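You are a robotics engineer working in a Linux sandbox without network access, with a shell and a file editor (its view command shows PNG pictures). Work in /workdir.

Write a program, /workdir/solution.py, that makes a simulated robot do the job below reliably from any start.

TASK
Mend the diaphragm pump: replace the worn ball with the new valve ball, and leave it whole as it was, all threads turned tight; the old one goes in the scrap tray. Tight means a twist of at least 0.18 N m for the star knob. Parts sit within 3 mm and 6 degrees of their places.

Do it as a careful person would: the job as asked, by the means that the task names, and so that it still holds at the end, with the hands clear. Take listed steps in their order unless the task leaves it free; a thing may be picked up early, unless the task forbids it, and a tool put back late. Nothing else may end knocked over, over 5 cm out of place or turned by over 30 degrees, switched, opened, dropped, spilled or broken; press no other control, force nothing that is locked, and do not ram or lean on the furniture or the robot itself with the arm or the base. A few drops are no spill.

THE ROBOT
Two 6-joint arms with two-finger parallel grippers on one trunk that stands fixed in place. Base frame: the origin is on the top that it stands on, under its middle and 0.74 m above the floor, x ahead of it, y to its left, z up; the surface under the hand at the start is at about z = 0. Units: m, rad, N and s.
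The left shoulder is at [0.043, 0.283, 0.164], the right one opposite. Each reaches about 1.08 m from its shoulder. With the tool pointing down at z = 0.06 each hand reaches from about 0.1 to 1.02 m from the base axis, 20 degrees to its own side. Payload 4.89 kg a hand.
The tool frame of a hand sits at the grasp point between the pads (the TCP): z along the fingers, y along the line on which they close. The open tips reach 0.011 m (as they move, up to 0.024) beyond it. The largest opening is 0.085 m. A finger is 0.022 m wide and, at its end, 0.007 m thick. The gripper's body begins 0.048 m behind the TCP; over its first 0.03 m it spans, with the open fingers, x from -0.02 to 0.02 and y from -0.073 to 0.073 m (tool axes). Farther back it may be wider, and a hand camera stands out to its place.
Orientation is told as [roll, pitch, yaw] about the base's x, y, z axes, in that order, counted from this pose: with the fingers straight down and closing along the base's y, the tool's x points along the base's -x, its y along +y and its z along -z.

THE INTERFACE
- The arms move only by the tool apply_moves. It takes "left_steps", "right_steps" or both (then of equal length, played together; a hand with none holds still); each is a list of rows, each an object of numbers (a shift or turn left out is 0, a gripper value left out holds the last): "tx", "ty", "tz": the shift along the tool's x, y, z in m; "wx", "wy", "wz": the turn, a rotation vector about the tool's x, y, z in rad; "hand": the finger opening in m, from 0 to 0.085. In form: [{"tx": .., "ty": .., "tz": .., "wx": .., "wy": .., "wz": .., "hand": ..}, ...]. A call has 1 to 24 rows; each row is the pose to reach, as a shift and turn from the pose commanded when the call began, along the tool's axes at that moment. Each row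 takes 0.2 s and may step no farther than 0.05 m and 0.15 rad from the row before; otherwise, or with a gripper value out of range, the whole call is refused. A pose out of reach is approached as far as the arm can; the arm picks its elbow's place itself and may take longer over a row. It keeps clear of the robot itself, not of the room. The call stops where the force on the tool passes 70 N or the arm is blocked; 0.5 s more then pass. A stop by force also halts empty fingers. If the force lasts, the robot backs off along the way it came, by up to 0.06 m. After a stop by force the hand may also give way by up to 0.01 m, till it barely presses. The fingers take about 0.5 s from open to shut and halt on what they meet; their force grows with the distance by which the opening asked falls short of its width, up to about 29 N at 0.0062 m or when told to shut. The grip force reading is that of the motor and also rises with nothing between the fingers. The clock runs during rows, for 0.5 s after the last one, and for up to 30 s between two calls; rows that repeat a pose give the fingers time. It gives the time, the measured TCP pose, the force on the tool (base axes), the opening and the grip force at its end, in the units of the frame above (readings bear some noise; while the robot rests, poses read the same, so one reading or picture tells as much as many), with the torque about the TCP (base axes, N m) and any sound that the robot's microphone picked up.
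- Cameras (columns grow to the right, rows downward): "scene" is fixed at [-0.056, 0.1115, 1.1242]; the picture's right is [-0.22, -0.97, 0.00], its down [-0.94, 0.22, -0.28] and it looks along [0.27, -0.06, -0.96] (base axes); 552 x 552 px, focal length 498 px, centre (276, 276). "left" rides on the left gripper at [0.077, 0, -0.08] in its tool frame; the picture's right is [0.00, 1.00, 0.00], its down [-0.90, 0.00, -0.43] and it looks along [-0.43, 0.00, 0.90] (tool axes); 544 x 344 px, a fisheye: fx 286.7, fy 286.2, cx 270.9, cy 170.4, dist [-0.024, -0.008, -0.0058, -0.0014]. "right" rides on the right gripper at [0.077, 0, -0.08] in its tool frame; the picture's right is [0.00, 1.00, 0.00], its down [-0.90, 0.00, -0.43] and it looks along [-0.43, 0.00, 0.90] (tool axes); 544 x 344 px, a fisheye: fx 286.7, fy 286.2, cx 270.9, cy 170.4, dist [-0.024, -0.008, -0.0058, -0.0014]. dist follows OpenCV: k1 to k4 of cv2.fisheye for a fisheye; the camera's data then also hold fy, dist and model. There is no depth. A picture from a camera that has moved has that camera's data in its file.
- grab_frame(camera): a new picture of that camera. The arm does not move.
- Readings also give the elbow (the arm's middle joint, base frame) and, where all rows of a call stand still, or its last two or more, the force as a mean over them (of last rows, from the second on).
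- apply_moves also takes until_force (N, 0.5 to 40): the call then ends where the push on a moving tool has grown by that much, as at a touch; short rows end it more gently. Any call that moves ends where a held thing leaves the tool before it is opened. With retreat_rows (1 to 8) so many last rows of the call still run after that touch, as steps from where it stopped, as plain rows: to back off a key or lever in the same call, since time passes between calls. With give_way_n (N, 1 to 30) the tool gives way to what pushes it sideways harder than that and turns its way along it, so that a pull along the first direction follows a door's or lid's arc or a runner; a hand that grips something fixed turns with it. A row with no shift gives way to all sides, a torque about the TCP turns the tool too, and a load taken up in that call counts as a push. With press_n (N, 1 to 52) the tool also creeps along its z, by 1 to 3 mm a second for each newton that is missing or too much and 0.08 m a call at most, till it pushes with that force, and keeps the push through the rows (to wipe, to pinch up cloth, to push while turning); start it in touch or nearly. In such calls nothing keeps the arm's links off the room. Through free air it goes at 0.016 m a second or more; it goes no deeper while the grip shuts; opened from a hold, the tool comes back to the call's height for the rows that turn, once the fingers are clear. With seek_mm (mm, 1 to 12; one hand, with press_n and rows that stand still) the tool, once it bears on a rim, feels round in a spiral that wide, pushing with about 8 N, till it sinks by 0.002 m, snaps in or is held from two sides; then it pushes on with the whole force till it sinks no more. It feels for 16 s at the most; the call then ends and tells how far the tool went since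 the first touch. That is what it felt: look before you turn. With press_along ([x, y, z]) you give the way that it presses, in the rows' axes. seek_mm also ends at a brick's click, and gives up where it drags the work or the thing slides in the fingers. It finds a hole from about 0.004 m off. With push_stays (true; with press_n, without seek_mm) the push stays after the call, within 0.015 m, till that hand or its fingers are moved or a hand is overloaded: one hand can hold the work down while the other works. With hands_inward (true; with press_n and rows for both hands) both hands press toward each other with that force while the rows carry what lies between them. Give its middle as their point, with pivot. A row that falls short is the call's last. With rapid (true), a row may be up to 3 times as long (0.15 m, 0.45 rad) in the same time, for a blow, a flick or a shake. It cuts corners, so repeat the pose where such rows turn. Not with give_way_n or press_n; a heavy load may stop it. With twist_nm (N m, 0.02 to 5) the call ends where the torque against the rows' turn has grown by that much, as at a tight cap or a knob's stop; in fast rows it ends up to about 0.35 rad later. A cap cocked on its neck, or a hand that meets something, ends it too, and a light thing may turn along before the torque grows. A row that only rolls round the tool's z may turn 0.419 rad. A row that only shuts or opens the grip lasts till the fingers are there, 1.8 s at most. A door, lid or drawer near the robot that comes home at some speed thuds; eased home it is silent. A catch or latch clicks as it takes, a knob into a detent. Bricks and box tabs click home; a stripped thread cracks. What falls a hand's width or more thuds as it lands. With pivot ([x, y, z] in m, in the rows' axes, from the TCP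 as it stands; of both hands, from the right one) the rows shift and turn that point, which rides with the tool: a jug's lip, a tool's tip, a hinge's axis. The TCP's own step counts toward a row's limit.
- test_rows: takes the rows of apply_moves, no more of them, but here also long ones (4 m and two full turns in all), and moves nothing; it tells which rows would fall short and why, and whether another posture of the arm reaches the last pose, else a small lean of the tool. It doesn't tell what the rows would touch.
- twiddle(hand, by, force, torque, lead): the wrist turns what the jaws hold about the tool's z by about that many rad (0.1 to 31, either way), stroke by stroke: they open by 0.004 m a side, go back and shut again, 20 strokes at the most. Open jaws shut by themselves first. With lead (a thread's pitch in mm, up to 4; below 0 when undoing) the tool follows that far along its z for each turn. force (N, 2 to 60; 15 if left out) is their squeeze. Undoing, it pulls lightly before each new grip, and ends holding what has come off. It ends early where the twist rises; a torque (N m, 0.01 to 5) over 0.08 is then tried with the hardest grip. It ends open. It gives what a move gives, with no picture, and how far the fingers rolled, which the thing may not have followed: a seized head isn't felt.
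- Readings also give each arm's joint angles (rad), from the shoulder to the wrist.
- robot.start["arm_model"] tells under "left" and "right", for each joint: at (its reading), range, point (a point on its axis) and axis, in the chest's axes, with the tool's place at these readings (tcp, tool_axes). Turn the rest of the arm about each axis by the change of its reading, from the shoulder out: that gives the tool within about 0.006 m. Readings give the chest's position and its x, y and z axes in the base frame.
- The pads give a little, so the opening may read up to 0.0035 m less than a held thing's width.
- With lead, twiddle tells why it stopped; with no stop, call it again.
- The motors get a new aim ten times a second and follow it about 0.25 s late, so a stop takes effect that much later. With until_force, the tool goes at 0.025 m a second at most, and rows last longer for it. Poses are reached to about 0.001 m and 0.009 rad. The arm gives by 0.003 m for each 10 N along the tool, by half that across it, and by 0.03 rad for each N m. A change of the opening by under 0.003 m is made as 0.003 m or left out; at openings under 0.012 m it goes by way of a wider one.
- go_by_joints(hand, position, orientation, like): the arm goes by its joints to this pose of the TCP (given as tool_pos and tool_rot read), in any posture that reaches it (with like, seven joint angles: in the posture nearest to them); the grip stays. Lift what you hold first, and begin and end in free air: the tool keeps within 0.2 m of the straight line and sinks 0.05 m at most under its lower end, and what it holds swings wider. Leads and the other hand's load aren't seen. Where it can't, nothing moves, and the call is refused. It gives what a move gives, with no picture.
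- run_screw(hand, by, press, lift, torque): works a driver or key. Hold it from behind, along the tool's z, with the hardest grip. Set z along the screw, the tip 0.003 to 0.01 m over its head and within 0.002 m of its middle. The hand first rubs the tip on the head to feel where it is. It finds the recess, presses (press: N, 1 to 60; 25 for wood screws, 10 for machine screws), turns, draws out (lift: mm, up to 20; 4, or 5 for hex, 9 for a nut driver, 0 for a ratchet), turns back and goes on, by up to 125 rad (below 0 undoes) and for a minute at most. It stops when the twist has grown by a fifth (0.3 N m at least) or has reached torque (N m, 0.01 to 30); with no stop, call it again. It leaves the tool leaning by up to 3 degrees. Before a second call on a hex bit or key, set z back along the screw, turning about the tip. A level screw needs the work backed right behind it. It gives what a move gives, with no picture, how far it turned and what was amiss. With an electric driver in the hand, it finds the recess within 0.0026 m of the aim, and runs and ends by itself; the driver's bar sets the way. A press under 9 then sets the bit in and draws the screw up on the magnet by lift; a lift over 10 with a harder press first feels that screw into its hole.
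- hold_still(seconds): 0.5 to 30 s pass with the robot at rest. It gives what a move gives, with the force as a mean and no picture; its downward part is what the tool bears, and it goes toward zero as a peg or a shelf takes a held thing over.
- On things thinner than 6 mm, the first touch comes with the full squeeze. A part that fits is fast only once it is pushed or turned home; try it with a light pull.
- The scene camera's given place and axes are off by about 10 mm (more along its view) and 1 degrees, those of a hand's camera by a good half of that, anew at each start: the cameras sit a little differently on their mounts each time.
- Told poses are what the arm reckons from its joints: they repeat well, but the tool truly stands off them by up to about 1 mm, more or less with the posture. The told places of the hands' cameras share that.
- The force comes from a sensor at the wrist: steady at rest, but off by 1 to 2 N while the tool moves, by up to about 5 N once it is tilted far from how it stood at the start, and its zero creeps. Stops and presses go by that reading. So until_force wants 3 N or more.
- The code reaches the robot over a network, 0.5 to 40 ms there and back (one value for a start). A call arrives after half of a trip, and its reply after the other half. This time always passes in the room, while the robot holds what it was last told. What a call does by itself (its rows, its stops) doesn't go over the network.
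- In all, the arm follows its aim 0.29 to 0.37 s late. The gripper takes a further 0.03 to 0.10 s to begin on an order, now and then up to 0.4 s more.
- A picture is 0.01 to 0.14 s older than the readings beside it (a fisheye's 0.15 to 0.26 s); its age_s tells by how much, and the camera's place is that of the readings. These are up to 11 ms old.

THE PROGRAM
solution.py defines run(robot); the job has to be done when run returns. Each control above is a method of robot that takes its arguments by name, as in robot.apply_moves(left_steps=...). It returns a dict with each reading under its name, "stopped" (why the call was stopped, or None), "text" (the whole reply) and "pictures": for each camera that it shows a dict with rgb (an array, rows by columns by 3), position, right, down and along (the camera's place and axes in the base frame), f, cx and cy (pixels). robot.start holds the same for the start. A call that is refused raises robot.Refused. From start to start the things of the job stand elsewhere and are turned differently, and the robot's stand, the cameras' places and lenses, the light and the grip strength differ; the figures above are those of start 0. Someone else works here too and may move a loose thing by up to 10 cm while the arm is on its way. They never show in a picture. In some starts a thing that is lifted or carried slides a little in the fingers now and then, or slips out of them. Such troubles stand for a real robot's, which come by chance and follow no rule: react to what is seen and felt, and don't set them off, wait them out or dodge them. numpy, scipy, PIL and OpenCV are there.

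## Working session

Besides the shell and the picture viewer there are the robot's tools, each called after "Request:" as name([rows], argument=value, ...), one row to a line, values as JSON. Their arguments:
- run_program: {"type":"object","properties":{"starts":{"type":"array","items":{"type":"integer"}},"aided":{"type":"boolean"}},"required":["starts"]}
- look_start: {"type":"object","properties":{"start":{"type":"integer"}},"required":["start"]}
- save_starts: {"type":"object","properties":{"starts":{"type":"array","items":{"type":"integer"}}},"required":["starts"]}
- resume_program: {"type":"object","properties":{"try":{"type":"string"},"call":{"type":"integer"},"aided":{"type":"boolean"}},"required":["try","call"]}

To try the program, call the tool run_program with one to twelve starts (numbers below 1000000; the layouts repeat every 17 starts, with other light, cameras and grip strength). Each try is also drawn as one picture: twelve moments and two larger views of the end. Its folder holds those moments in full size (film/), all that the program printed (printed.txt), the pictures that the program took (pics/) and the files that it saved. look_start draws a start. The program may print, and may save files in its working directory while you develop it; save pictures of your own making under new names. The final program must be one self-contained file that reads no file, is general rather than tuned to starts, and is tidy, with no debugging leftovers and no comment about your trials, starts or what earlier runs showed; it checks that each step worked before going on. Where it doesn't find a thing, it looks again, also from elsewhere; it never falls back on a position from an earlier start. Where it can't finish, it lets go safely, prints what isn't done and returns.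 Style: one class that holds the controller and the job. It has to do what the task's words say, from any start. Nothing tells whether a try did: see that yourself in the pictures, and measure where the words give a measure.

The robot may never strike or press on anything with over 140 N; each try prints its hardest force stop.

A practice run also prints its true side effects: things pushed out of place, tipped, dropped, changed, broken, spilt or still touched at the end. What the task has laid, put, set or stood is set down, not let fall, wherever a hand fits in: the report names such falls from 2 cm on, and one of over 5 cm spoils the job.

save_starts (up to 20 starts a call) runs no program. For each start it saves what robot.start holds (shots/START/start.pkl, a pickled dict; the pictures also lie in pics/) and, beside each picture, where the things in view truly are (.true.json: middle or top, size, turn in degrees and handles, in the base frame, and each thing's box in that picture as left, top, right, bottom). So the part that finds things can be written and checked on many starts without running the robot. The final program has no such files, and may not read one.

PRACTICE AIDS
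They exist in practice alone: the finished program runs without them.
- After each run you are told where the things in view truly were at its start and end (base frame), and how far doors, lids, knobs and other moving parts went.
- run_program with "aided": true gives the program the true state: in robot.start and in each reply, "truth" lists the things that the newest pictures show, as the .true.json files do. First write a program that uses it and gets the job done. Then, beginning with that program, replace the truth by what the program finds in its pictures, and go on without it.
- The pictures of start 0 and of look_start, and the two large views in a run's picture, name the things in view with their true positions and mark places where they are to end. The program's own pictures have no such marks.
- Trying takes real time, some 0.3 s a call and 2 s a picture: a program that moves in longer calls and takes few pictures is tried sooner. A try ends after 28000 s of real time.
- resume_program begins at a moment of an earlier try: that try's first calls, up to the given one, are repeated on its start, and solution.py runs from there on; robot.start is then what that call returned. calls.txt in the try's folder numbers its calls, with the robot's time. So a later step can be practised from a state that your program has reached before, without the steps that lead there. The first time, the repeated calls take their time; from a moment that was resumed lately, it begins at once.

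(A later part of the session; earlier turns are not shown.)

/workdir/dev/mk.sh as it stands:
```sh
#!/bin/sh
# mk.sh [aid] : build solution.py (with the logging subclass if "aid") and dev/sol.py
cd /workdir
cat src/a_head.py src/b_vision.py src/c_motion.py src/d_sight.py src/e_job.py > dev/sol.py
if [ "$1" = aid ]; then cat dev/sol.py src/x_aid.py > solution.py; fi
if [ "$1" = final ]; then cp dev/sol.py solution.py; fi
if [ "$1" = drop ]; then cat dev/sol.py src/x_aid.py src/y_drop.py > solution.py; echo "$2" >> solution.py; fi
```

```bash
cd /workdir && sed -n 800,1180p solution.py
```

```text
        self.bench = cv2.fillConvexPoly(np.zeros_like(bare), cv2.convexHull(max(stretches, key=cv2.contourArea)), 1)
        self.bare &= self.bench

    def place_wall(self):
        """The wall rises from that long side of the bench which is farther from the pump."""
        corners = cv2.boxPoints(cv2.minAreaRect(((np.argwhere(self.bench) - MAP // 2) * CELL).astype(np.float32)))
        centre, middles = corners.mean(axis=0), (corners + np.roll(corners, 1, axis=0)) / 2
        long_sides = sorted(middles, key=lambda middle: np.linalg.norm(middle - centre))[:2]
        back = max(long_sides, key=lambda middle: np.linalg.norm(middle - self.where['pump'][:2, 3]))
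        self.where['wall'] = frame(*back, 0, np.arctan2(*(back - centre)[::-1]))
        self.bench = self.bench_without('wall')

    def brink(self):
        """The bench's edge before the pump's free flank, with x outward; None if no falling part would get so far."""
        pump = self.where['pump']
        outward = pump @ frame(yaw=np.pi * (pump[:3, 0] @ pump[:3, 3] < 0))
        places = (outward @ frame(x) for x in np.arange(0.15, 0.3, CELL))
        return next((place for place in places if not self.bench[tuple(cell_of(place[:2, 3]))]), None)

    def bench_without(self, *names):
        """The map of the bench, less what these things stand on."""
        ground = self.bench.copy()
        for name in self.where.keys() & names:
            ground &= ~footprint(KIND[name], self.where[name], MAP)
        return ground

    def scan(self, views, name, colour, ground, level=0.):
        """Likely places of a thing on a map of its ground: where its footprint has the colour and stands out."""
        kind = KIND[name]
        small = kind in ('ball', 'knob')
        solid = self.plan(views, 'solid', level + 0.012)
        evidence = np.fmin.reduce(solid) * mean_seen(self.plan(views, colour, level + 0.012), axis=0)
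        trust = ground * ramp((~np.isnan(solid)).sum(axis=0), 0, 3 if small else 1)     # by the number of views
        seen = trust > 0
        if not seen.any():
            return []
        evidence = np.where(seen, evidence, np.median(evidence[seen])).astype(np.float32)
        size = 2 * int(np.abs(np.concatenate(SHAPE[kind])[:, :2]).max() * 1.3 / CELL) + 13
        yaws = [0.] if small else np.radians(np.arange(-90, 90, 5))
        scores = []
        for yaw in yaws:
            inside = footprint(kind, frame(yaw=yaw), size)
            around = cv2.dilate(inside, None, iterations=5) - cv2.dilate(inside, None, iterations=2)
            scores.append(cv2.filter2D(evidence, -1, inside / inside.sum() - around / around.sum()))
        best, turn = np.max(scores, axis=0) * trust, np.argmax(scores, axis=0)
        spots = []
        while best.max() > (0.05 if level else 0.12) and len(spots) < (2 if level else 6):
            row, column = np.unravel_index(best.argmax(), best.shape)
            cv2.circle(best, (int(column), int(row)), max(8, size // 8), 0, -1)
            spot = frame((row - MAP // 2) * CELL, (column - MAP // 2) * CELL, level, yaws[turn[row, column]])
            if not self.taken(name, spot):
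                spots.append(spot)
        return spots

    def past(self, views, names):
        """The views without what these things' upright parts cover of them."""
        blocks = [carry(self.where[name], block) for name in names if name in self.where
                  for block in SHAPE[KIND[name]] if block[:, 2].max() > PLATE]
        return [masked(view, self.covered(view, blocks)) for view in views]

    def guesses(self, views, name):
        """Where a thing may lie, each with the views to try it on: on the bench first, then on top of other things."""
        kind, colour = KIND[name], COLOUR[name]
        if kind not in GRIP:
            yield from ((views, spot) for spot in self.scan(views, name, colour, self.bench))
            return
        low = self.past(views, {'stand', 'pump', 'manifold'} - {name})
        widen = cv2.MORPH_DILATE if kind == 'ball' else cv2.MORPH_CLOSE
        ground = cv2.morphologyEx(self.bare, widen, None, iterations=5) & self.bench_without('pump', 'leaflet')
        spots = self.scan(self.past(low, ['tray']), name, colour if kind == 'ball' else 'solid', ground)
        for other, level in ('pump', PLATE), ('tray', TRAY_FLOOR), ('rest', REST_FLOOR):
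            for tone in (('brown', 'shade') if kind == 'knob' else (colour,)) * (other in self.where):
                spots += self.scan(low, name, tone, footprint(other, self.where[other], MAP), level)
        yield from ((low, spot) for spot in spots)
        on_deck = {'ball': itertools.product((-0.011, 0.011), np.linspace(-0.1, 0.1, 17)),
                   'manifold': [(-0.018, 0), (0.018, 0)]}.get(kind, [])
        yield from ((views, self.where['pump'] @ frame(x, y, DECK)) for x, y in on_deck)

    def fit(self, views, name, place, slack, reaches=(10, 6, 3, 2)):
        """Move a thing's outline onto the edges in the views; give the fit's quality, the place and the mounts.

        slack is how far the place may be off, along and about the base's axes. The closed pump, being large and
        fixed, also serves to correct the cameras' mounts.
        """
        blocks, mount = SHAPE[KIND[name]], dict(self.mount)
        slack = np.r_[slack, np.tile(MOUNT_SLACK, 2) * (name == 'pump')]
        if name == 'pump':
            blocks = blocks + [block + [0, 0, DECK] for block in SHAPE['manifold']]
        if KIND[name] == 'ball':
            slack[3:6] = 0
        moved = np.zeros(18)
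        for reach in reaches:
            equations, matched, missing = [], [], [0]
            for view in views:
                to_camera = self.to_camera(view, mount)
                points, outward, miss, strength, solid, coloured, in_picture = edges(
                    view, [carry(to_camera @ place, block) for block in blocks], COLOUR[name], reach)
                arms = points - carry(to_camera, place[:3, 3])
                of_place = np.c_[outward @ to_camera[:3, :3], np.cross(arms, outward) @ to_camera[:3, :3]]
                of_mount = [-np.c_[outward, np.cross(points, outward)] * (hand == view.hand) for hand in SIDE]
                equations.append(np.c_[np.hstack([of_place, *of_mount]) * slack, miss, strength])
                if len(miss) > 10:
                    matched.append(np.mean((np.abs(miss) < 1.5) * ramp(strength, 0.2, 0.5))
                                   * ramp(coloured.mean(), 0.05, 0.25) * min(1, in_picture / 0.7))
                    missing.append(np.mean(solid < 0.3))
            equations, step = np.concatenate(equations), np.zeros(18)
            rows, miss, strength = equations[:, :18], equations[:, 18], equations[:, 19]
            for _ in range(4):
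                weighted = rows.T * strength / (1 + ((miss - rows @ step) / (0.3 * reach)) ** 2) / 4
                step = np.linalg.solve(weighted @ rows + np.eye(18), weighted @ miss - moved)
            moved += step
            shift, turn, *of_mounts = np.split(step * slack, [3, 6, 12])
            place = rigid(place[:3, 3] + shift, turn) @ rigid(-place[:3, 3]) @ place
            mount = {hand: mount[hand] @ rigid(change[:3], change[3:]) for hand, change in zip(SIDE, of_mounts)}
        counted = max(min(2, len(views)), len(views) // 3)
        quality = sum(sorted(matched)[-counted:]) / counted - max(missing)
        if name in KNOBS:
            quality -= 0.5 * self.miscoloured(views, place)
        return SimpleNamespace(quality=quality, place=place, mount=mount)

    def miscoloured(self, views, place):
        """How far the views belie that a knob at this place shows a brass neck and a black star."""
        on_neck, on_star = [], []
        for view in views:
            blocks = [carry(place, block) for block in SHAPE['knob']]
            neck, star = self.covered(view, blocks[:1]), self.covered(view, blocks[1:])
            from_above = carry(np.linalg.inv(place), view.eye[:3, 3])[2] > 0
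            on_neck.append(1 - view.maps['brass'][neck & ~(star & from_above)])
            on_star.append(np.maximum(view.maps['brass'], view.maps['red'])[star & (from_above | ~neck)])
        on_neck, on_star = np.concatenate(on_neck), np.concatenate(on_star)
        neck_shows = min(1, 8 * len(on_neck) / max(len(on_star), 1))
        return neck_shows * ramp(mean_seen(on_neck), 0.4, 1) + ramp(mean_seen(on_star), 0.15, 0.7)

    def homes(self, name):
        """The free places on the pump where a part of this kind belongs."""
        kind = KIND[name]
        if kind == 'ball' and not self.on_top('manifold'):
            places = [self.on_pump(end * SEAT, SEAT_LEVEL) for end in (-1, 1)]
        elif kind == 'knob':
            places = [self.on_pump(KNOBS[name] * STUD, SLEEVE_TOP)]
        else:
            places = [self.on_pump(0, DECK)] if kind == 'manifold' else []
        return [place for place in places if not self.taken(name, place)]

    def at_home(self, name, place):
        return any(apart(place, home) < 0.012 for home in self.homes(name))

    def is_home(self, name):
        return self.at_home(name, self.where[name]) and upright(self.where[name])

    def confirm(self, views, name, place):
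        """The place of a thing if the views from above it show it at or close by this one, else None.

        On the pump a ball is known by its colour, and the manifold by the dark hole of its port.
        """
        def seen(colour, radius, z):
            return mean_seen(self.probe(views, colour, carry(place, ring(radius, z))[None]))

        kind, at_home = KIND[name], self.at_home(name, place)
        views = [view for view in views if view.eye[2, 3] - place[2, 3] > 0.6 * apart(view.eye, place) or not at_home]
        if not views:
            return None
        if at_home and kind == 'ball':
            return place if seen(COLOUR[name], 0.008, -0.005) > 0.65 else None
        if at_home and kind == 'manifold':
            return place if seen('shade', 0.004, 0.054) - seen('shade', 0.0115, 0.054) > 0.2 else None
        fits = [self.fit(views, name, place @ frame(yaw=k * NOTCH / 2), ON_STUD if at_home else FLAT)
                for k in ((0, -1, 1, 2) if kind == 'knob' else (0,))]
        best = max(fits, key=lambda fit: fit.quality)
        return best.place if best.quality > (FAIR_FIT if at_home else 0.25) else None

    def locate(self, name, views):
        """The best fit of a thing to the views, in its place on the pump or however it lies."""
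        kind, best = KIND[name], SimpleNamespace(quality=0, place=None)
        if not views:
            return best
        for home in self.homes(name):
            place = self.confirm(views, name, home)
            if place is not None:
                return SimpleNamespace(quality=1, place=place, mount=self.mount)
        rests = resting(kind)
        for telling, spot in self.guesses(views, name):
            fits = sorted((self.fit(telling, name, spot @ rest, FLAT) for rest in rests), key=lambda fit: -fit.quality)
            for flat in fits[:2 * (kind in GRIP)]:      # it may lean on something
                loose = self.fit(telling, name, flat.place, LOOSE)
                loose.quality -= 0.12
                fits += [loose] if lowest(kind, loose.place) > spot[2, 3] - 0.003 else []
            fits = [fit for fit in fits if not self.taken(name, fit.place)
                    and not (kind == 'ball' and self.at_home(name, fit.place))]
            best = max([best] + fits, key=lambda fit: fit.quality)
            if kind in GRIP and best.quality > 0.9:
                break
        return best

    def find(self, name, views):
        """Book a thing's place if the views show it clearly; tell whether they do."""
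        fit = self.locate(name, views)
        if fit.quality >= GOOD_FIT[KIND[name]]:
            self.where[name], self.mount = fit.place, fit.mount
        return fit.quality >= GOOD_FIT[KIND[name]]

    def look_round(self, spot, hands):
        """Views of a spot from three sides, taken from as near above it as the first hand that can gets."""
        stands = [np.r_[spot[:2] + shift[:2], z] for z in (0.25, 0.33, 0.42) for radius in (0, 0.08, 0.16, 0.24)
                  for shift in ring(radius, 0, 8 if radius else 1)]
        stands.sort(key=lambda stand: np.linalg.norm(stand[:2] - spot[:2]) + stand[2])
        self.relieve_guard()
        views = []
        for hand in hands:
            self.use(hand)
            middle = SIDE[hand] * -abs(np.arctan2(*(spot[:2] - self.arms[hand]['point'][0][:2])[::-1]))
            yaws = sorted(middle + np.array([-1, 0, 1]) * TURN / 3, reverse=bool(self.at[hand][3] > middle))
            spheres, obstacles = hand_spheres(float(self.read('gripper_width'))), self.obstacles()
            for yaw in yaws:
                poses = (np.r_[stand, yaw, 0] for stand in stands if self.from_base(hand, stand) > 0.27)
                poses = (pose for pose in poses if gap(placed(spheres, [pose]), obstacles) > 0.02)
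                if any(self.travel(pose) for pose in itertools.islice(poses, 25)):
                    views.append(self.look())
            if len(views) > 1:
                break
        if len(views) > 1 and 'leaflet' in self.where:
            self.follow_leaflet(views)
        return [self.past_leaflet(view) for view in views]

    def search(self, name):
        """Look for a thing round where it was last known, then all over the bench, and go over whatever looks like it.

        The less of the bench is left to search, the poorer a likeness will do.
        """
        last, good = self.where.get(name, frame(0.2))[:2, 3], GOOD_FIT[KIND[name]]
        grid = (np.argwhere(self.bench_without('leaflet')[20::66, 20::66]) * 66 + 20 - MAP // 2) * CELL
        spots = [last] + sorted(grid, key=lambda spot: np.linalg.norm(spot - last))
        visited, best = [], SimpleNamespace(quality=0)
        while spots:
            spot = spots[0]
            visited.append(spot)
            spots = [other for other in spots if np.linalg.norm(other - spot) > 0.07]
            fit = self.locate(name, self.look_round(spot, self.hands_for(frame(*spot))))
            if fit.quality > 0.6 * good and np.linalg.norm(visited - fit.place[:2, 3], axis=1).min() > 0.07:
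                spots.insert(0, fit.place[:2, 3])
                continue
            best = max(best, fit, key=lambda fit: fit.quality)
            if best.quality >= good - (good - FAIR_FIT) * (len(visited) / len(visited + spots)) ** 2:
                self.where[name], self.mount = best.place, best.mount
                return
        raise RuntimeError(f'the {name} is nowhere to be seen')

    def review(self, middle, names):
        """Look round one thing and book these things anew; search for those that don't show."""
        views = self.look_round(self.where[middle][:2, 3], self.hands_for(self.where[middle]))
        for name in [name for name in names if not self.find(name, views)]:
            self.search(name)
        return True

    def look_again(self, name):
        """See whether a thing is where it is taken to be, and correct its place; if it isn't, search for it."""
        taken_for = self.where[name]
        place = self.confirm([self.past_leaflet(self.look())], name, taken_for)
        if place is None and apart(taken_for, self.vouched) > 0:
            self.search(name)
            if apart(taken_for, self.where[name]) < 0.005:
                self.vouched = self.where[name]
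            return False
        if place is not None and not self.at_home(name, place) and (upright(place) or apart(place, taken_for) > 0.007):
            self.where[name] = place
        self.vouched = np.eye(4)
        return True

    def survey(self):
        """One try at looking over the bench, calibrating both hands' cameras on the pump, and finding all things."""
        views = []
        for hand, side in SIDE.items():
            self.use(hand)
            for x, y, quarters in (0.17, 0.18, 0), (0.22, 0.24, -1), (0.24, 0.12, -2):
                if self.travel(np.array([x, y * side, 0.42, quarters * side * TURN / 4, 0])):
                    views.append(self.look())
        if not views:
            raise RuntimeError('no hand gets over the bench')
        self.map_bench(views)
        if 'pump' not in self.where and not self.find('pump', views):
            self.search('pump')
        self.where['manifold'] = self.on_pump(0, DECK)
        self.find('leaflet', views)
        for hand in 'right', 'left':
            views += self.look_round(self.where['pump'][:2, 3], [hand])
            own_views = [view for view in views if view.hand == hand]
            fit = self.fit(own_views, 'pump', self.where['pump'], FLAT, (14, 10, 6, 3, 2, 2))
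            if fit.quality < GOOD_FIT['pump']:
                self.pump_for, self.where = {}, {'stand': self.where['stand']}
                self.search('pump')
                return False
            self.pump_for[hand], self.mount = fit.place, fit.mount
            self.move_pump(fit.place)
        self.map_bench(views)
        self.place_wall()
        for name in 'leaflet', 'rest':
            self.find(name, views)
        for name in [name for name in (*KNOBS, 'tray', 'new ball') if not self.find(name, views)]:
            self.search(name)
        return True

    # ---------------------------------------------------------------- taking and putting

    @staticmethod
    def righting(in_hand):
        """The tilt of the hand at which a part that sits so in it stands upright."""
        return -np.arctan2(in_hand[0, 2], in_hand[2, 2])

    def sagged(self, name, in_hand, tilt):
        """How a part comes to sit in a hand of this tilt once it is lifted."""
        if name != 'manifold' or abs(in_hand[1, 1]) < 0.9:
            return in_hand
        depth = GRIP['manifold'].depth
        return frame(z=-depth, tilt=SAG * (self.righting(in_hand) - tilt)) @ frame(z=depth) @ in_hand

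    def held_straight(self):
        """Whether the held part can go onto the pump as it sits in the jaws."""
        straight = self.in_hand[2, 2] > np.cos(0.04) and np.linalg.norm(self.in_hand[:2, 3]) < 0.001
        return self.holds(self.held) and (straight or KIND[self.held] == 'ball')

    def take_poses(self, name, need=0):
        """(cost, pose) for the hand round a part; one that lies over is best taken so that it can be stood up.

        At need 0 these are the proper holds, at need 1 the rough ones, and at need 2 those that only serve to drag it.
        """
        kind, place = KIND[name], self.where[name]
        grip = GRIP[kind]
        pad, floor = finger_blocks(np.mean(grip.widths))[0], lowest(kind, place) + 0.002
        by_need = (grip.standing, grip.lying, []) if upright(place) else (grip.lying, [], [])
        holds = [(0, place @ hold) for hold in by_need[need]]
        for spot in ([], [grip.middle], grip.ends)[need]:
            level = frame(*carry(place, np.array(spot)), pose_of(place)[3])
            holds += [(20 * np.hypot(x, z), level @ frame(yaw=np.radians(yaw)) @ frame(x=x, z=z))
                      for yaw in grip.rough for x in (0, -0.006, 0.006) for z in (0, 0.008)[:1 + (kind == 'knob')]]
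        for (off_centre, hold), half, tilt in itertools.product(holds, (0, np.pi), TILTS):
            pose = backed(np.r_[hold[:3, 3], pose_of(hold)[3] + half, tilt], grip.depth)
            pose[2] += max(0, floor - carry(frame(*pose), pad)[:, 2].min())
            righting = self.righting(np.linalg.inv(frame(*pose)) @ place)
            cost = off_centre + 0.02 * abs(tilt)
            if kind != 'ball' and not need:
                cost += 0.05 * (abs(tilt) > 0.01) * upright(place) + 0.02 * abs(righting)
                cost += 0.3 * abs(righting - np.clip(righting, TILTS[0], TILTS[-1]))
            if abs(hold[2, 1]) < 0.35:
                yield cost, pose

    def put_poses(self, places):
        """(cost, pose) for the hand with the held part at one of the places; the more upright the part, the better."""
        kind = KIND[self.held]
        symmetry = GRIP[kind].symmetry
        tilts = [np.clip(self.righting(self.in_hand), TILTS[0], TILTS[-1])]
        if kind == 'ball':
            tilts = np.radians([0, -15, 15, -30, 30])
        elif not self.held_straight():
            tilts += list(TILTS)
        for tilt, k in itertools.product(tilts, range(symmetry)):
            part = frame(tilt=tilt) @ self.in_hand
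            if kind == 'manifold' and abs(part[2, 1]) > 0.15:
                continue
            cost = 0.02 * abs(tilt) + 0.3 * np.arccos(np.clip(part[2, 2], -1, 1)) * (kind != 'ball')
            drop, heading = lowest(kind, part), pose_of(part)[3]
            for rank, place in enumerate(places):
                yaw = pose_of(place)[3] - heading + k * TURN / symmetry
                x, y, _ = place[:3, 3] - carry(frame(yaw=yaw), part[:3, 3])
                z = place[2, 3] - BALL * (kind == 'ball') - drop
                end_for_end = kind == 'manifold' and np.cos(yaw - self.at[self.hand][3]) < 0
                yield cost + 0.003 * rank + 0.08 * end_for_end, np.array([x, y, z, yaw, tilt])

    def free_places(self, name, near, hands, ample=0.025):
        """Places on bare bench where one of these hands can set a part down, the best first: near, with ample room."""
        kind, free = KIND[name], self.bare & self.bench & ~self.shunned
        for other, place in self.where.items():
            if other != name and (other == 'manifold' or not other.endswith(name)):
                berth = 14 if KIND[other] == 'ball' else 0
                free[cv2.dilate(footprint(KIND[other], place, MAP), None, iterations=berth) > 0] = 0
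        room = cv2.distanceTransform(free, cv2.DIST_L2, 5) * CELL
        peril = cv2.GaussianBlur(1. - self.bench, (0, 0), 0.1 / CELL)[::3, ::3]     # that a dropped part rolls off
        spots = (np.moveaxis(np.indices((MAP, MAP)), 0, -1)[::3, ::3] - MAP // 2) * CELL
        reached = np.any([(self.from_base(hand, spots) > 0.28) & (spots[..., 1] * SIDE[hand] > -0.06)
                          for hand in hands], axis=0)
        found, places = [], []
        for turn in np.radians([0, -30, 30, -60, 60, -80, 80] if kind == 'manifold' else [0]):
```

```bash
cd /workdir && sed -n 1180,1562p solution.py; cat src/x_aid.py
```

```text
        for turn in np.radians([0, -30, 30, -60, 60, -80, 80] if kind == 'manifold' else [0]):
            yaw = pose_of(near)[3] + turn
            around = cv2.erode(room, footprint(kind, frame(yaw=yaw), 81))[::3, ::3]
            cost = np.linalg.norm(spots - near[:2, 3], axis=-1) - 3 * np.minimum(around, ample)
            cost += 0.05 * abs(turn) if kind == 'manifold' else peril
            fits = reached & (around > 0.015)
            found += [(cost, *spot, yaw) for cost, spot in zip(cost[fits], spots[fits])]
        for _, x, y, yaw in sorted(found)[:3000]:
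            place = frame(x, y, BALL * (kind == 'ball'), yaw)
            if len(places) < 25 and all(np.abs(place - other).max() > 0.025 + 0.002 * len(places) for other in places):
                places.append(place)
        return places

    def neighbours(self, name):
        """The other movable things that are taken to be on the bench close to a part."""
        return [other for other in MOVABLE if other != name and other in self.where and not self.on_top(other)
                and apart(self.where[other], self.where[name]) < 0.17]

    def drag(self, name):
        """Draw the part in the jaws along the bench to where there is more room round it and above its middle."""
        kind, place, start = KIND[name], self.where[name], self.at[self.hand]
        obstacles = self.obstacles(without=name)
        corners = np.maximum(carry(place, np.concatenate(SHAPE[kind])), [-1, -1, 0.004])
        moving = np.r_[np.c_[corners, np.zeros(len(corners))], placed(hand_spheres(GRIP[kind].opening), [start])]
        overhead = np.array([[*carry(place, MIDDLE[kind])[:2], 0.1, 0.08]])
        least, goals = min(0.005, gap(moving, obstacles) - 0.002), []
        for way in ring(0.01, 0):
            for shift in np.outer(range(1, 16), np.r_[way, 0]):
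                room = gap(moving + shift, obstacles)
                if room < least or (footprint(kind, rigid(shift[:3]) @ place, MAP) > self.bench).any():
                    break
                gain = min(room, 0.02) + min(gap(overhead + shift, obstacles), 0.02) - 0.05 * np.linalg.norm(shift)
                goals.append((gain, start + np.r_[shift, 0]))
        for _, goal in sorted(goals, key=lambda option: -option[0]):
            if self.arm_fits([goal, backed(goal, HOVER)], obstacles) and not self.shortfall([goal]):
                self.feel(goal, force=12, step=0.005)
                self.where[name] = rigid(self.at[self.hand][:3] - start[:3]) @ place
                break

    def lower_round(self, pose, deeper):
        """Feel the open jaws down round a part; tell whether they met nothing on the way.

        The tips come forward as they close; with deeper, the hand first feels that this room is free too.
        """
        self.settle(backed(pose, 0.035))
        if deeper:
            return self.feel(backed(pose, -0.006), force=4, step=0.003) is None and self.slide(pose)
        return (self.feel(pose, force=4, step=0.003) or 0) < 0.003

    def post_guard(self, name, bound_for, worker):
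        """Where the manifold is to be carried near the bench's edge, stand the spare hand there to stop a tumble."""
        brink, place = self.brink(), self.where[name]
        if name != 'manifold' or brink is None or not upright(place) or (np.linalg.inv(brink) @ place)[0, 3] > -0.07:
            self.relieve_guard()
        elif 'guard' not in self.where:
            midway = (np.linalg.inv(brink) @ (place + bound_for) / 2)[1, 3]
            post = pose_of(brink @ frame(-0.005, np.clip(midway, -0.04, 0.04), 0.025, np.pi, -0.6))
            pose = self.hover(name, lambda: [(0, post)], [OTHER[worker]])
            if pose is not None:
                self.jaws(0.085)
                self.use(worker, guarded=self.lower_round(pose, deeper=False))

    def take(self, name, bound_for):
        """One try at seeing a part from close by, closing the jaws on it and lifting it."""
        hands = self.hands_for(self.where[name], bound_for)
        self.post_guard(name, bound_for, hands[0])
        for need in range(1 if self.is_home(name) else 3 if GRIP[KIND[name]].ends else 2):
            pose = self.hover(name, lambda: self.take_poses(name, need), hands)
            if pose is not None:
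                break
        else:
            self.balked, self.fallen, self.cramped = [], None, True
            self.review(name, [name, *self.neighbours(name)])
            return False
        if need:
            self.shunned |= footprint(KIND[name], self.where[name], MAP)
        in_hand = np.linalg.inv(frame(*pose)) @ self.where[name]
        if not self.look_again(name):
            return False
        seen = pose_of(self.where[name] @ np.linalg.inv(in_hand), pose[3])
        if np.linalg.norm((seen - pose) * [1, 1, 1, 0.02, 0]) > 0.003:
            return False
        threaded = name in KNOBS and self.is_home(name)
        if threaded:
            seen[:2] = self.homes(name)[0][:2, 3]
            least, most = self.stroke_ends(seen)
            self.spin(self.at[self.hand][3] - least)
            seen[3] = least
        if self.lower_round(seen, deeper=name == 'manifold' and upright(self.where[name]) and not need):
            self.jaws(0)
            gripped = self.holds(name) or not upright(self.where[name]) and self.read('gripper_width') > 0.008
            if need == 2:
                self.drag(name)
            elif gripped and (not threaded or self.unscrew(name, most - least)):
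                self.held, self.in_hand, self.fallen = name, self.sagged(name, in_hand, pose[4]), None
        if not self.held:
            self.balked.append(pose)
            self.jaws(GRIP[KIND[name]].opening)
        self.slide(backed(self.at[self.hand], 0.018 if self.held and name != 'manifold' else HOVER), 0.01)
        return self.held == name

    def put(self, places, onto=None):
        """One try at setting the held part down by touch at one of the places; tell whether the hand got there."""
        name = self.held
        height = HOVER if onto or name == 'manifold' else 0.025
        pose = self.hover(name, lambda: self.put_poses(places), [self.hand], height)
        if pose is None:
            return False
        if onto:
            taken_for = self.where[onto]
            if not self.look_again(onto) or apart(taken_for, self.where[onto]) > 0.006:
                return True
        over_studs = name == 'manifold' and pose[2] > DECK
        self.settle(backed(pose, HOVER if over_studs else 0.025))
        above = (self.feel(backed(pose, -0.006)) or 0) - 0.006
        if over_studs and above > 0.003:
            self.send([{}], press_n=8, **({'seek_mm': 4} if above > 0.03 else {}))
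            self.book(self.measured_pose(self.hand), self.measured(self.hand))
            above = self.at[self.hand][2] - pose[2]
        straight = self.held_straight()
        if above < 0.018 or name == 'manifold' and not straight:      # held askew, it may hang far lower
            place = frame(*pose) @ self.in_hand
            self.held, self.where[name] = None, rigid(place[:3, 3]) if KIND[name] == 'ball' else place
            self.jaws(GRIP[KIND[name]].opening)
        self.slide(backed(pose, HOVER))
        if self.held:
            return False
        if straight:
            self.look_again(name)
        else:
            self.search(name)
        return True

    def tip_manifold(self):
        """Stroke the chambers of the manifold, which stands on its head, up and toward the pump till it lies down."""
        place = self.where['manifold']
        side = place[:3, 0] * np.sign(place[:3, 0] @ (self.where['pump'] - place)[:3, 3])
        start = np.r_[place[:3, 3] - 0.04 * side - [0, 0, 0.007], pose_of(place)[3], 0]
        pose = self.hover('manifold', lambda: [(0, start), (0, start + [0, 0, 0, np.pi, 0])], self.hands_for(place))
        if pose is None:
            return
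        if self.lower_round(pose, deeper=False):
            for across, up in (0.01, 0), (0.04, 0.024), (0.055, 0.028):
                if self.feel(pose + np.r_[across * side + [0, 0, up], 0, 0], force=5, step=0.003) is not None:
                    break
        self.slide(backed(self.at[self.hand], HOVER))
        self.search('manifold')

    def set_aside(self, near):
        """One try at setting the held part down on the bench, so that it can be taken up well."""
        name = self.held
        if not self.put(self.free_places(name, near, [self.hand], 0.025 if self.held_straight() else 0.08)):
            self.shunned |= footprint(KIND[name], self.aim[self.hand] @ self.in_hand, MAP)
        elif name == 'manifold' and self.where[name][2, 2] < -0.9:
            self.tip_manifold()

    def bring(self, name, place, onto=None):
        """One try at getting a part to place(); if this hand or this hold won't do, it is set down to be taken anew."""
        if self.held == name or self.take(name, place()):
            if not (self.held_straight() and self.put([place()], onto)):
                self.set_aside(place())

    # ---------------------------------------------------------------- the knobs

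    def stroke_ends(self, pose):
        """The least and the greatest yaw that the wrist can turn to at pose, in steps that meet the knob alike."""
        ends = []
        for way in (-1, 1):
            end = pose
            while True:
                beyond = end + [0, 0, 0, way * (NOTCH + 0.04), 0]
                if self.posture(beyond) is None or self.shortfall([pose, beyond]):
                    break
                end = end + [0, 0, 0, way * NOTCH, 0]
            ends.append(end[3])
        return ends

    def on_thread(self):
        """Try the knob in the jaws with a light pull."""
        pose = self.at[self.hand]
        if self.feel(backed(pose, 0.006), force=5, step=0.001) is None:
            return False
        self.slide(pose, free=False)
        return True

    def unscrew(self, name, stroke):
        """Undo the knob in the jaws stroke by stroke; tell whether it came off."""
        pose = self.at[self.hand]
        for _ in range(14):
            self.spin(-stroke, PITCH)
            if not self.on_thread():
                return True
            self.jaws(GRIP['knob'].opening)
            self.spin(stroke)
            self.settle(np.r_[pose[:2], self.at[self.hand][2], pose[3:]])
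            self.jaws(0)
            if not self.holds(name):
                break
        return False

    def start_thread(self, top):
        """Set the held knob on the top of a stud and turn it till it holds; give the turn made, or None."""
        pose = self.hover(self.held, lambda: self.put_poses([top]), [self.hand], 0.02)
        if pose is None:
            return None
        least, pose[3] = self.stroke_ends(pose)
        for shift in np.r_[np.zeros((2, 3)), ring(0.002, 0, 5)]:
            self.spin(self.at[self.hand][3] - pose[3])
            tried = pose + np.r_[shift, 0, 0]
            self.settle(backed(tried, 0.015))
            self.feel(backed(tried, -0.006))
            self.spin(pose[3] - least, press_n=4)
            if self.on_thread():
                return pose[3] - least
            self.slide(backed(self.at[self.hand], 0.025))
        return None

    def screw_on(self, name):
        """One try at getting a knob onto its stud, running it down and tightening it."""
        grip, top = GRIP['knob'], lambda: self.on_pump(KNOBS[name] * STUD, STUD_TOP)
        if self.held != name and not self.take(name, top()):
            return False
        if not self.held_straight():
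            self.set_aside(top())
            return False
        turned = self.start_thread(top())
        if not turned:
            self.set_aside(top())
            if not self.held:
                self.search(name)
            return False
        self.held, self.where[name] = None, self.homes(name)[0]
        free_turn = (STUD_TOP - SLEEVE_TOP) / PITCH * TURN - TURN / 2
        x, y, z = top()[:3, 3] + [0, 0, grip.standing[0][2, 3] + grip.depth]
        while True:
            self.jaws(grip.opening)
            least, most = self.stroke_ends(self.at[self.hand])
            self.spin(self.at[self.hand][3] - most)
            self.settle(np.array([x, y, z - turned / TURN * PITCH, most, 0]))
            stroke = min(most - least, NOTCH * ((free_turn - turned) // NOTCH))
            if stroke < 1:
                break
            self.jaws(0)
            if self.spin(stroke, PITCH, twist_nm=0.2):
                free_turn = turned
            turned += most - self.at[self.hand][3]
        for _ in range(5):
            stopped = self.call('twiddle', hand=self.hand, by=31., force=20, lead=PITCH * 1000, torque=TIGHT)
            self.book(self.measured_pose(self.hand), self.measured(self.hand))
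            if stopped:
                break
        run_down = z - self.at[self.hand][2] > STUD_TOP - SLEEVE_TOP - 0.003
        self.slide(backed(self.at[self.hand], HOVER))
        if run_down and 'rose to the torque' in (stopped or ''):
            return self.look_again(name) or self.is_home(name)
        self.search(name)
        return False

    # ---------------------------------------------------------------- the job

    def shelter_ball(self):
        """One try at moving the new ball toward its rest, if it lies between the pump and a near edge of the bench."""
        brink, ball, shelter = self.brink(), self.where['new ball'], self.where.get('rest', self.where['tray'])
        if not self.held:
            if brink is None or np.abs(np.linalg.inv(brink) @ ball)[:2, 3].max() > 0.2:
                return True
            if not self.take('new ball', shelter):
                return False
            self.bare |= cv2.dilate(footprint('ball', ball, MAP), None, iterations=5) & self.bench
        self.set_aside(shelter)
        return not self.held

    def keep_room(self):
        """Keep the knobs off the best place for the manifold."""
        for place in self.free_places('manifold', self.where['pump'], SIDE)[:1]:
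            self.where['room for the manifold'] = place
        return True

    def take_off(self, name):
        """One try at getting a knob or the manifold off the pump and onto the bench."""
        home = self.homes(name)[0]
        if self.held != name and not self.on_top(name):
            return True
        bound_for = self.where.pop('room for the manifold', home) if name == 'manifold' else home
        if self.held == name or self.take(name, bound_for):
            self.set_aside(home)
        return False

    def scrap(self):
        """One try at getting the worn ball into the tray."""
        in_tray = np.linalg.inv(self.where['tray']) @ self.where['worn ball']
        if not (self.held or self.fallen) and (np.abs(in_tray[:3, 3]) < [0.036, 0.056, 0.025]).all():
            return True
        self.bring('worn ball', lambda: self.where['tray'] @ frame(z=TRAY_FLOOR + BALL), onto='tray')
        return False

    def fill_seats(self):
        """One try at getting a white ball into each seat."""
        for name in 'new ball', 'sound ball':
            if self.held == name or not (self.held or self.is_home(name)):
                self.bring(name, lambda: self.homes(name)[0])
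                return False
        return True

    def manifold_is_down(self):
        """Touch the top of the manifold's port to see whether it lies flat on the pump."""
        pose = self.hover('manifold', lambda: self.take_poses('manifold'), [self.hand, *SIDE])
        if pose is None:
            return False
        self.jaws(0)
        top = np.r_[pose[:2], DECK + np.concatenate(SHAPE['manifold'])[:, 2].max() - fingertip(0), pose[3:]]
        self.settle(backed(top, 0.028))
        above = (self.feel(backed(top, -0.006)) or 0) - 0.006
        self.slide(backed(pose, HOVER))
        return abs(above) < 0.003

    def close_pump(self):
        """One try at getting the manifold back over two seated balls."""
        if self.held != 'manifold' and self.on_top('manifold'):
            if self.is_home('manifold') and self.manifold_is_down():
                return True
            self.persist(self.take_off, 'manifold')
        if not self.held:
            self.review('pump', ('new ball', 'sound ball'))
        if self.held == 'manifold' or self.persist(self.fill_seats):
            self.bring('manifold', lambda: self.homes('manifold')[0])
        return False

    def persist(self, step, *arguments):
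        """Try a step until it tells that it has worked. A part that slips out on the way is looked for anew."""
        for _ in range(50):
            self.mind_the_time()
            try:
                if step(*arguments):
                    return True
            except InterruptedError as slip:
                print(slip)
                self.fallen, self.held = self.held, None
                self.where[self.fallen] = frame(*self.at[self.hand][:2])
                self.search(self.fallen)
        raise RuntimeError('too many tries')

    def let_go(self):
        """Set down what is held, at a free place or else right where it is, and get clear."""
        if self.held:
            with contextlib.suppress(InterruptedError, RuntimeError, self.robot.Refused):
                self.set_aside(self.aim[self.hand])
        pose = self.at[self.hand]
        if self.held:
            self.held = None
            self.feel(np.r_[pose[:2], 0.02, pose[3:]])
        self.jaws(0.05)
        self.slide(pose)
        self.relieve_guard()
        self.withdraw()

    def mend(self):
        steps = [('find the things', self.survey),
                 ('keep the new ball from harm', self.shelter_ball),
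                 ('find room for the manifold', self.keep_room),
                 *[(f'take off the {name}', self.take_off, name) for name in (*KNOBS, 'manifold')],
                 ('tell the worn ball from the sound one', self.review, 'pump', ('worn ball', 'sound ball')),
                 ('put the worn ball in the scrap tray', self.scrap),
                 ('put the new ball in its seat', self.fill_seats),
                 ('put the manifold back', self.close_pump),
                 *[(f'screw the {name} tight', self.screw_on, name) for name in KNOBS],
                 ('look into the scrap tray', self.review, 'tray', ('tray', 'worn ball')),
                 ('leave the worn ball in the scrap tray', self.scrap)]
        try:
            while steps:
                self.persist(*steps[0][1:])
                steps.pop(0)
            print('The pump is mended.')
        except (RuntimeError, self.robot.Refused) as trouble:
            print(f'Gave up: {trouble}. Not done:', '; '.join(step[0] for step in steps))
        try:
            self.let_go()
        except (RuntimeError, self.robot.Refused) as trouble:
            print(f'The hands may not be clear: {trouble}')


def run(robot):
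    PumpMender(robot).mend()


# ---- development only: logging against the truth (the truth steers nothing)
import pickle, time, sys, traceback
LOUD = True; T0 = time.monotonic(); REAL = 4500
TRUE = {'knob': ('star knob',), 'manifold': ('outlet manifold',), 'ball': ('valve ball', 'worn ball'),
        'tray': ('scrap tray',), 'rest': ('ball rest',), 'leaflet': ('leaflet',), 'pump': ('outlet manifold',)}
def true_place(t, kind):
    if 'top' in t: return frame(t['top'][0], t['top'][1], 0, np.radians(t['yaw'] + 90))
    c = np.array(t['centre']); yaw = np.radians(t['yaw'])
    if kind == 'ball': return frame(*c)
    if kind == 'knob': return frame(*c, yaw) @ frame(-0.0012, 0, -0.011)
    return frame(c[0], c[1], 0 if kind == 'pump' else c[2] - t['size'][2] / 2, yaw + np.pi / 2)
def r3(a): return np.round(np.array(a, float), 3).tolist()
class Spy:
    def __init__(s, robot, owner): s.r, s.o = robot, owner
    def __getattr__(s, k): return getattr(s.r, k)
    def grab_frame(s, **k):
        o = s.r.grab_frame(**k); s.o.truth = o.get('truth') or []; return o
class Aided(PumpMender):
    def __init__(s, robot):
        super().__init__(Spy(robot, s)); s.meta = []; s.log = open('log.txt', 'w'); s.truth = []; s.fits = []; s.cpu = time.process_time()
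    def say(s, *a, loud=False):
        print('%6.1f' % s.now['clock'], *a, file=s.log, flush=True)
        if loud and LOUD: print('%.0f' % s.now['clock'], *a)
    def call(s, control, **k):
        cpu = time.process_time() - s.cpu
        if cpu > 2: s.say('CPU %.1f' % cpu, [f.name for f in traceback.extract_stack()[-7:-1]])
        st = super().call(control, **k); s.cpu = time.process_time()
        rows = k.get(s.hand + '_steps', [])
        extra = [l for l in s.now['text'].split('\n') if 'sound' in l or 'heard' in l or 'micro' in l]
        s.say('   ', control, len(rows), {a: b for a, b in k.items() if 'steps' not in a}, s.hand, np.round(s.measured_pose(s.hand), 4).tolist(), 'w', s.read('gripper_width'), 'F', s.read('force').tolist(), 'T', s.read('ft_torque').tolist(), (st or '')[:130], extra or '')
        if st and not k.keys() & {'until_force', 'torque', 'twist_nm', 'seek_mm'}: s.say('STOP', st[:110], r3(s.measured_pose(s.hand)), loud=True)
        return st
    def mind_the_time(s):
        if time.monotonic() - T0 > REAL: raise RuntimeError('real time is up')
        super().mind_the_time()
    def shortfall(s, way):
        t = super().shortfall(way)
        if t and len(way) != 2: s.say('NOT IN REACH', r3(way[-1]), t[26:150])
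        return t
    def look(s):
        v = super().look()
        tag = '/'.join(f.name for f in traceback.extract_stack()[-4:-1] if f.name not in ('mend', 'persist')) + ' ' + getattr(s, 'sought', '')
        s.meta.append(dict(tag=tag, cam=s.hand, truth=s.truth, held=s.held, in_hand=s.in_hand.copy(), where={k: v.copy() for k, v in s.where.items()}, clock=s.now['clock'],
                           mount=s.mount, read={k: v for k, v in s.now.items() if k not in ('pictures', 'text', 'truth', 'arm_model')}))
        pickle.dump(s.meta, open('meta.pkl', 'wb')); s.say('LOOK', len(s.meta) - 1, tag); v.truth = s.truth
        return v
    def fit(s, views, *a, **k):
        f = super().fit(views, *a, **k); s.fits.append((round(float(f.quality), 2), round(float(f.place[2, 2]), 1))); return f
    def judge(s, what, name, truth):
        kind, place = KIND[name], s.where[name]
        ts = [t for t in truth if t['name'] in TRUE[kind] and (t['name'] == 'worn ball') == (name == 'worn ball')]
        best = sorted(s.fits)[::-1]; best = best[:1] + [f for f in best if f[1] != best[0][1]][:1]; s.fits = []
        if not ts: return s.say(what, name, r3(place[:3, 3]), 'NO TRUTH', best, loud=kind != 'leaflet')
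        t = min(ts, key=lambda t: apart(true_place(t, kind), place)); T = true_place(t, kind)
        tilt = np.degrees(np.arccos(np.clip(place[2, 2], -1, 1))); odd = kind != 'ball' and (tilt > 5 or (t.get('tilt') or 0) > 5)
        if odd:
            pts = carry(place, np.concatenate(SHAPE[kind])); d = ((pts.min(0) + pts.max(0)) / 2 - t['centre']) * 1000
        else: d = (place - T)[:3, 3] * 1000
        per = {'knob': 72, 'ball': 1e-9}.get(kind, 180); dy = (np.degrees(pose_of(place)[3] - pose_of(T)[3]) + per / 2) % per - per / 2
        s.say(what, name, r3(place[:3, 3]), 'err', np.round(d, 1).tolist(), 'yaw %.1f' % dy, 'tilt %.0f/%s' % (tilt, t.get('tilt')), best, loud=odd or (np.linalg.norm(d) > (8 if kind in ('tray', 'leaflet') else 4)))
    def locate(s, name, views):
        f = super().locate(name, views); s.say('LOCATE', name, len(views), '%.2f' % f.quality, None if f.place is None else r3(f.place[:3, 3])); return f
    def find(s, name, views):
        s.fits = []; ok = super().find(name, views)
        if ok: s.judge('FOUND', name, [t for v in views for t in v.truth])
        else: s.say('NOT FOUND', name, sorted(s.fits)[::-1][:3], loud=True)
        return ok
    def look_again(s, name):
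        s.fits = []; s.sought = name; ok = super().look_again(name)
        if ok: s.judge('AGAIN', name, s.truth)
        return ok
    def search(s, name):
        s.sought = name; s.say('SEARCH', name, r3(s.where.get(name, np.eye(4))[:3, 3]), s.fits[-1:], loud=True); n = len(s.meta); s.fits = []; super().search(name)
        s.judge('FOUND after %d' % (len(s.meta) - n), name, [t for m in s.meta[n:] for t in m['truth']])
    def survey(s):
        ok = super().survey(); s.say('SURVEYED', ok, {h: np.round(p[:3, 3], 4).tolist() for h, p in s.pump_for.items()}, loud=not ok); return ok
    def hover(s, name, options, hands, *a):
        p = super().hover(name, options, hands, *a); s.say('HOVER', name, s.hand, 'held', s.held, None if p is None else r3(p), loud=p is None); return p
    def take(s, name, bound_for):
        n = len(s.balked); ok = super().take(name, bound_for); s.say('TAKE', name, ok, 'BALKED' * (len(s.balked) > n), loud=len(s.balked) > n); return ok
    def post_guard(s, name, *a):
        was = 'guard' in s.where; super().post_guard(name, *a)
        if name == 'manifold' and s.brink() is not None and not was: s.say('GUARD', 'guard' in s.where and r3(s.at[OTHER[s.hand]]), 'brink', r3(s.brink()[:2, 3]), loud=True)
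    def drag(s, name):
        a = s.at[s.hand].copy(); super().drag(name); s.say('DRAG', name, 'at', r3(a), 'by', r3(s.at[s.hand] - a)[:2], 'w', s.read('gripper_width'), loud=True)
    def follow_leaflet(s, views):
        a = s.where['leaflet']; super().follow_leaflet(views)
        if s.where['leaflet'] is not a: s.judge('FOLLOWED by %.3f' % apart(a, s.where['leaflet']), 'leaflet', [t for v in views for t in v.truth])
    def put(s, places, onto=None):
        name = s.held; ok = super().put(places, onto); s.say('PUT', name, ok, s.held, loud=not ok); return ok
    def start_thread(s, top):
        t = super().start_thread(top); s.say('THREAD', t, loud=not t); return t
    def persist(s, step, *a):
        s.say('STEP', step.__name__, a); return super().persist(step, *a)
def run(robot):
    m = Aided(robot); t = time.process_time()
    try: m.mend()
    except Exception: print(traceback.format_exc()[-900:])
    print('END %.0f' % m.now['clock'], 'cpu', round(time.process_time() - t))
```

```bash
cd /workdir && sh dev/mk.sh aid && md5sum dev/sol.py dev/final_v9.py
```

```text
cff997e8ea92b2e5b424b0e117f68d2b  dev/sol.py
cff997e8ea92b2e5b424b0e117f68d2b  dev/final_v9.py
```

Request:
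run_program(starts=[293], aided=true)

```text
start 293: the program ran to its end; ended at 1059 s after 770 calls; force stops 0; side effects: none; picture: runs/052_start293/film.png
truly, at the start (base frame, m): valve ball middle [0.051, -0.067, 0.013], turned -44.0 degrees; outlet manifold middle [0.165, 0.05, 0.149], turned -90.0 degrees; star knob middle [0.165, 0.147, 0.167], turned -90.0 degrees; star knob middle [0.165, -0.049, 0.167], turned -90.0 degrees; scrap tray top [0.227, -0.18, 0.004], turned 93.0 degrees; leaflet middle [0.487, -0.021, 0.133], turned -79.0 degrees
truly, at the end (base frame, m): outlet manifold middle [0.165, 0.05, 0.149], turned -90.0 degrees; star knob middle [0.165, 0.149, 0.167], turned 52.0 degrees; star knob middle [0.165, -0.049, 0.167], turned -78.0 degrees; worn ball middle [0.227, -0.178, 0.017], turned -87.0 degrees; scrap tray top [0.227, -0.18, 0.004], turned 93.0 degrees
184 STOP stopped in row 20 (left hand): the held thing left the tool; the commanded pose is now the measured one [0.28, 0.207, 0.054, 1.263, -0.002]
the first knob slipped out
184 SEARCH first knob [0.279, 0.207, 0.0] []
198 FOUND after 3 first knob [0.248, 0.237, 0.022] err [0.1, 1.4, 0.0] yaw 33.4 tilt 180/180 [(0.96, -1.0), (0.42, 1.0)]
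362 STOP stopped in row 18 (left hand): the held thing left the tool; the commanded pose is now the measured one [0.285, 0.116, 0.141, -1.567, 0.002]
the manifold slipped out
362 SEARCH manifold [0.285, 0.116, 0.0] []
504 HOVER manifold right held None None
514 SEARCH manifold [0.265, 0.099, 0.0] [(-0.31, 1.0)]
594 SEARCH manifold [0.351, 0.36, 0.0] []
681 AGAIN first knob [0.248, 0.237, 0.022] err [0.1, 1.4, 0.0] yaw 33.4 tilt 180/180 [(0.73, -1.0)]
720 SEARCH first knob [0.315, 0.297, 0.017] []
735 FOUND after 3 first knob [0.315, 0.3, 0.015] err [-1.8, -0.2, -2.2] yaw 20.5 tilt 90/90 [(0.84, 0.0), (0.49, 1.0)]
752 AGAIN first knob [0.315, 0.3, 0.015] err [-1.8, -0.2, -2.2] yaw 20.5 tilt 90/90 [(0.68, 0.0)]
771 SEARCH first knob [0.315, 0.297, 0.0] []
The pump is mended.
END 1059 cpu 77
```

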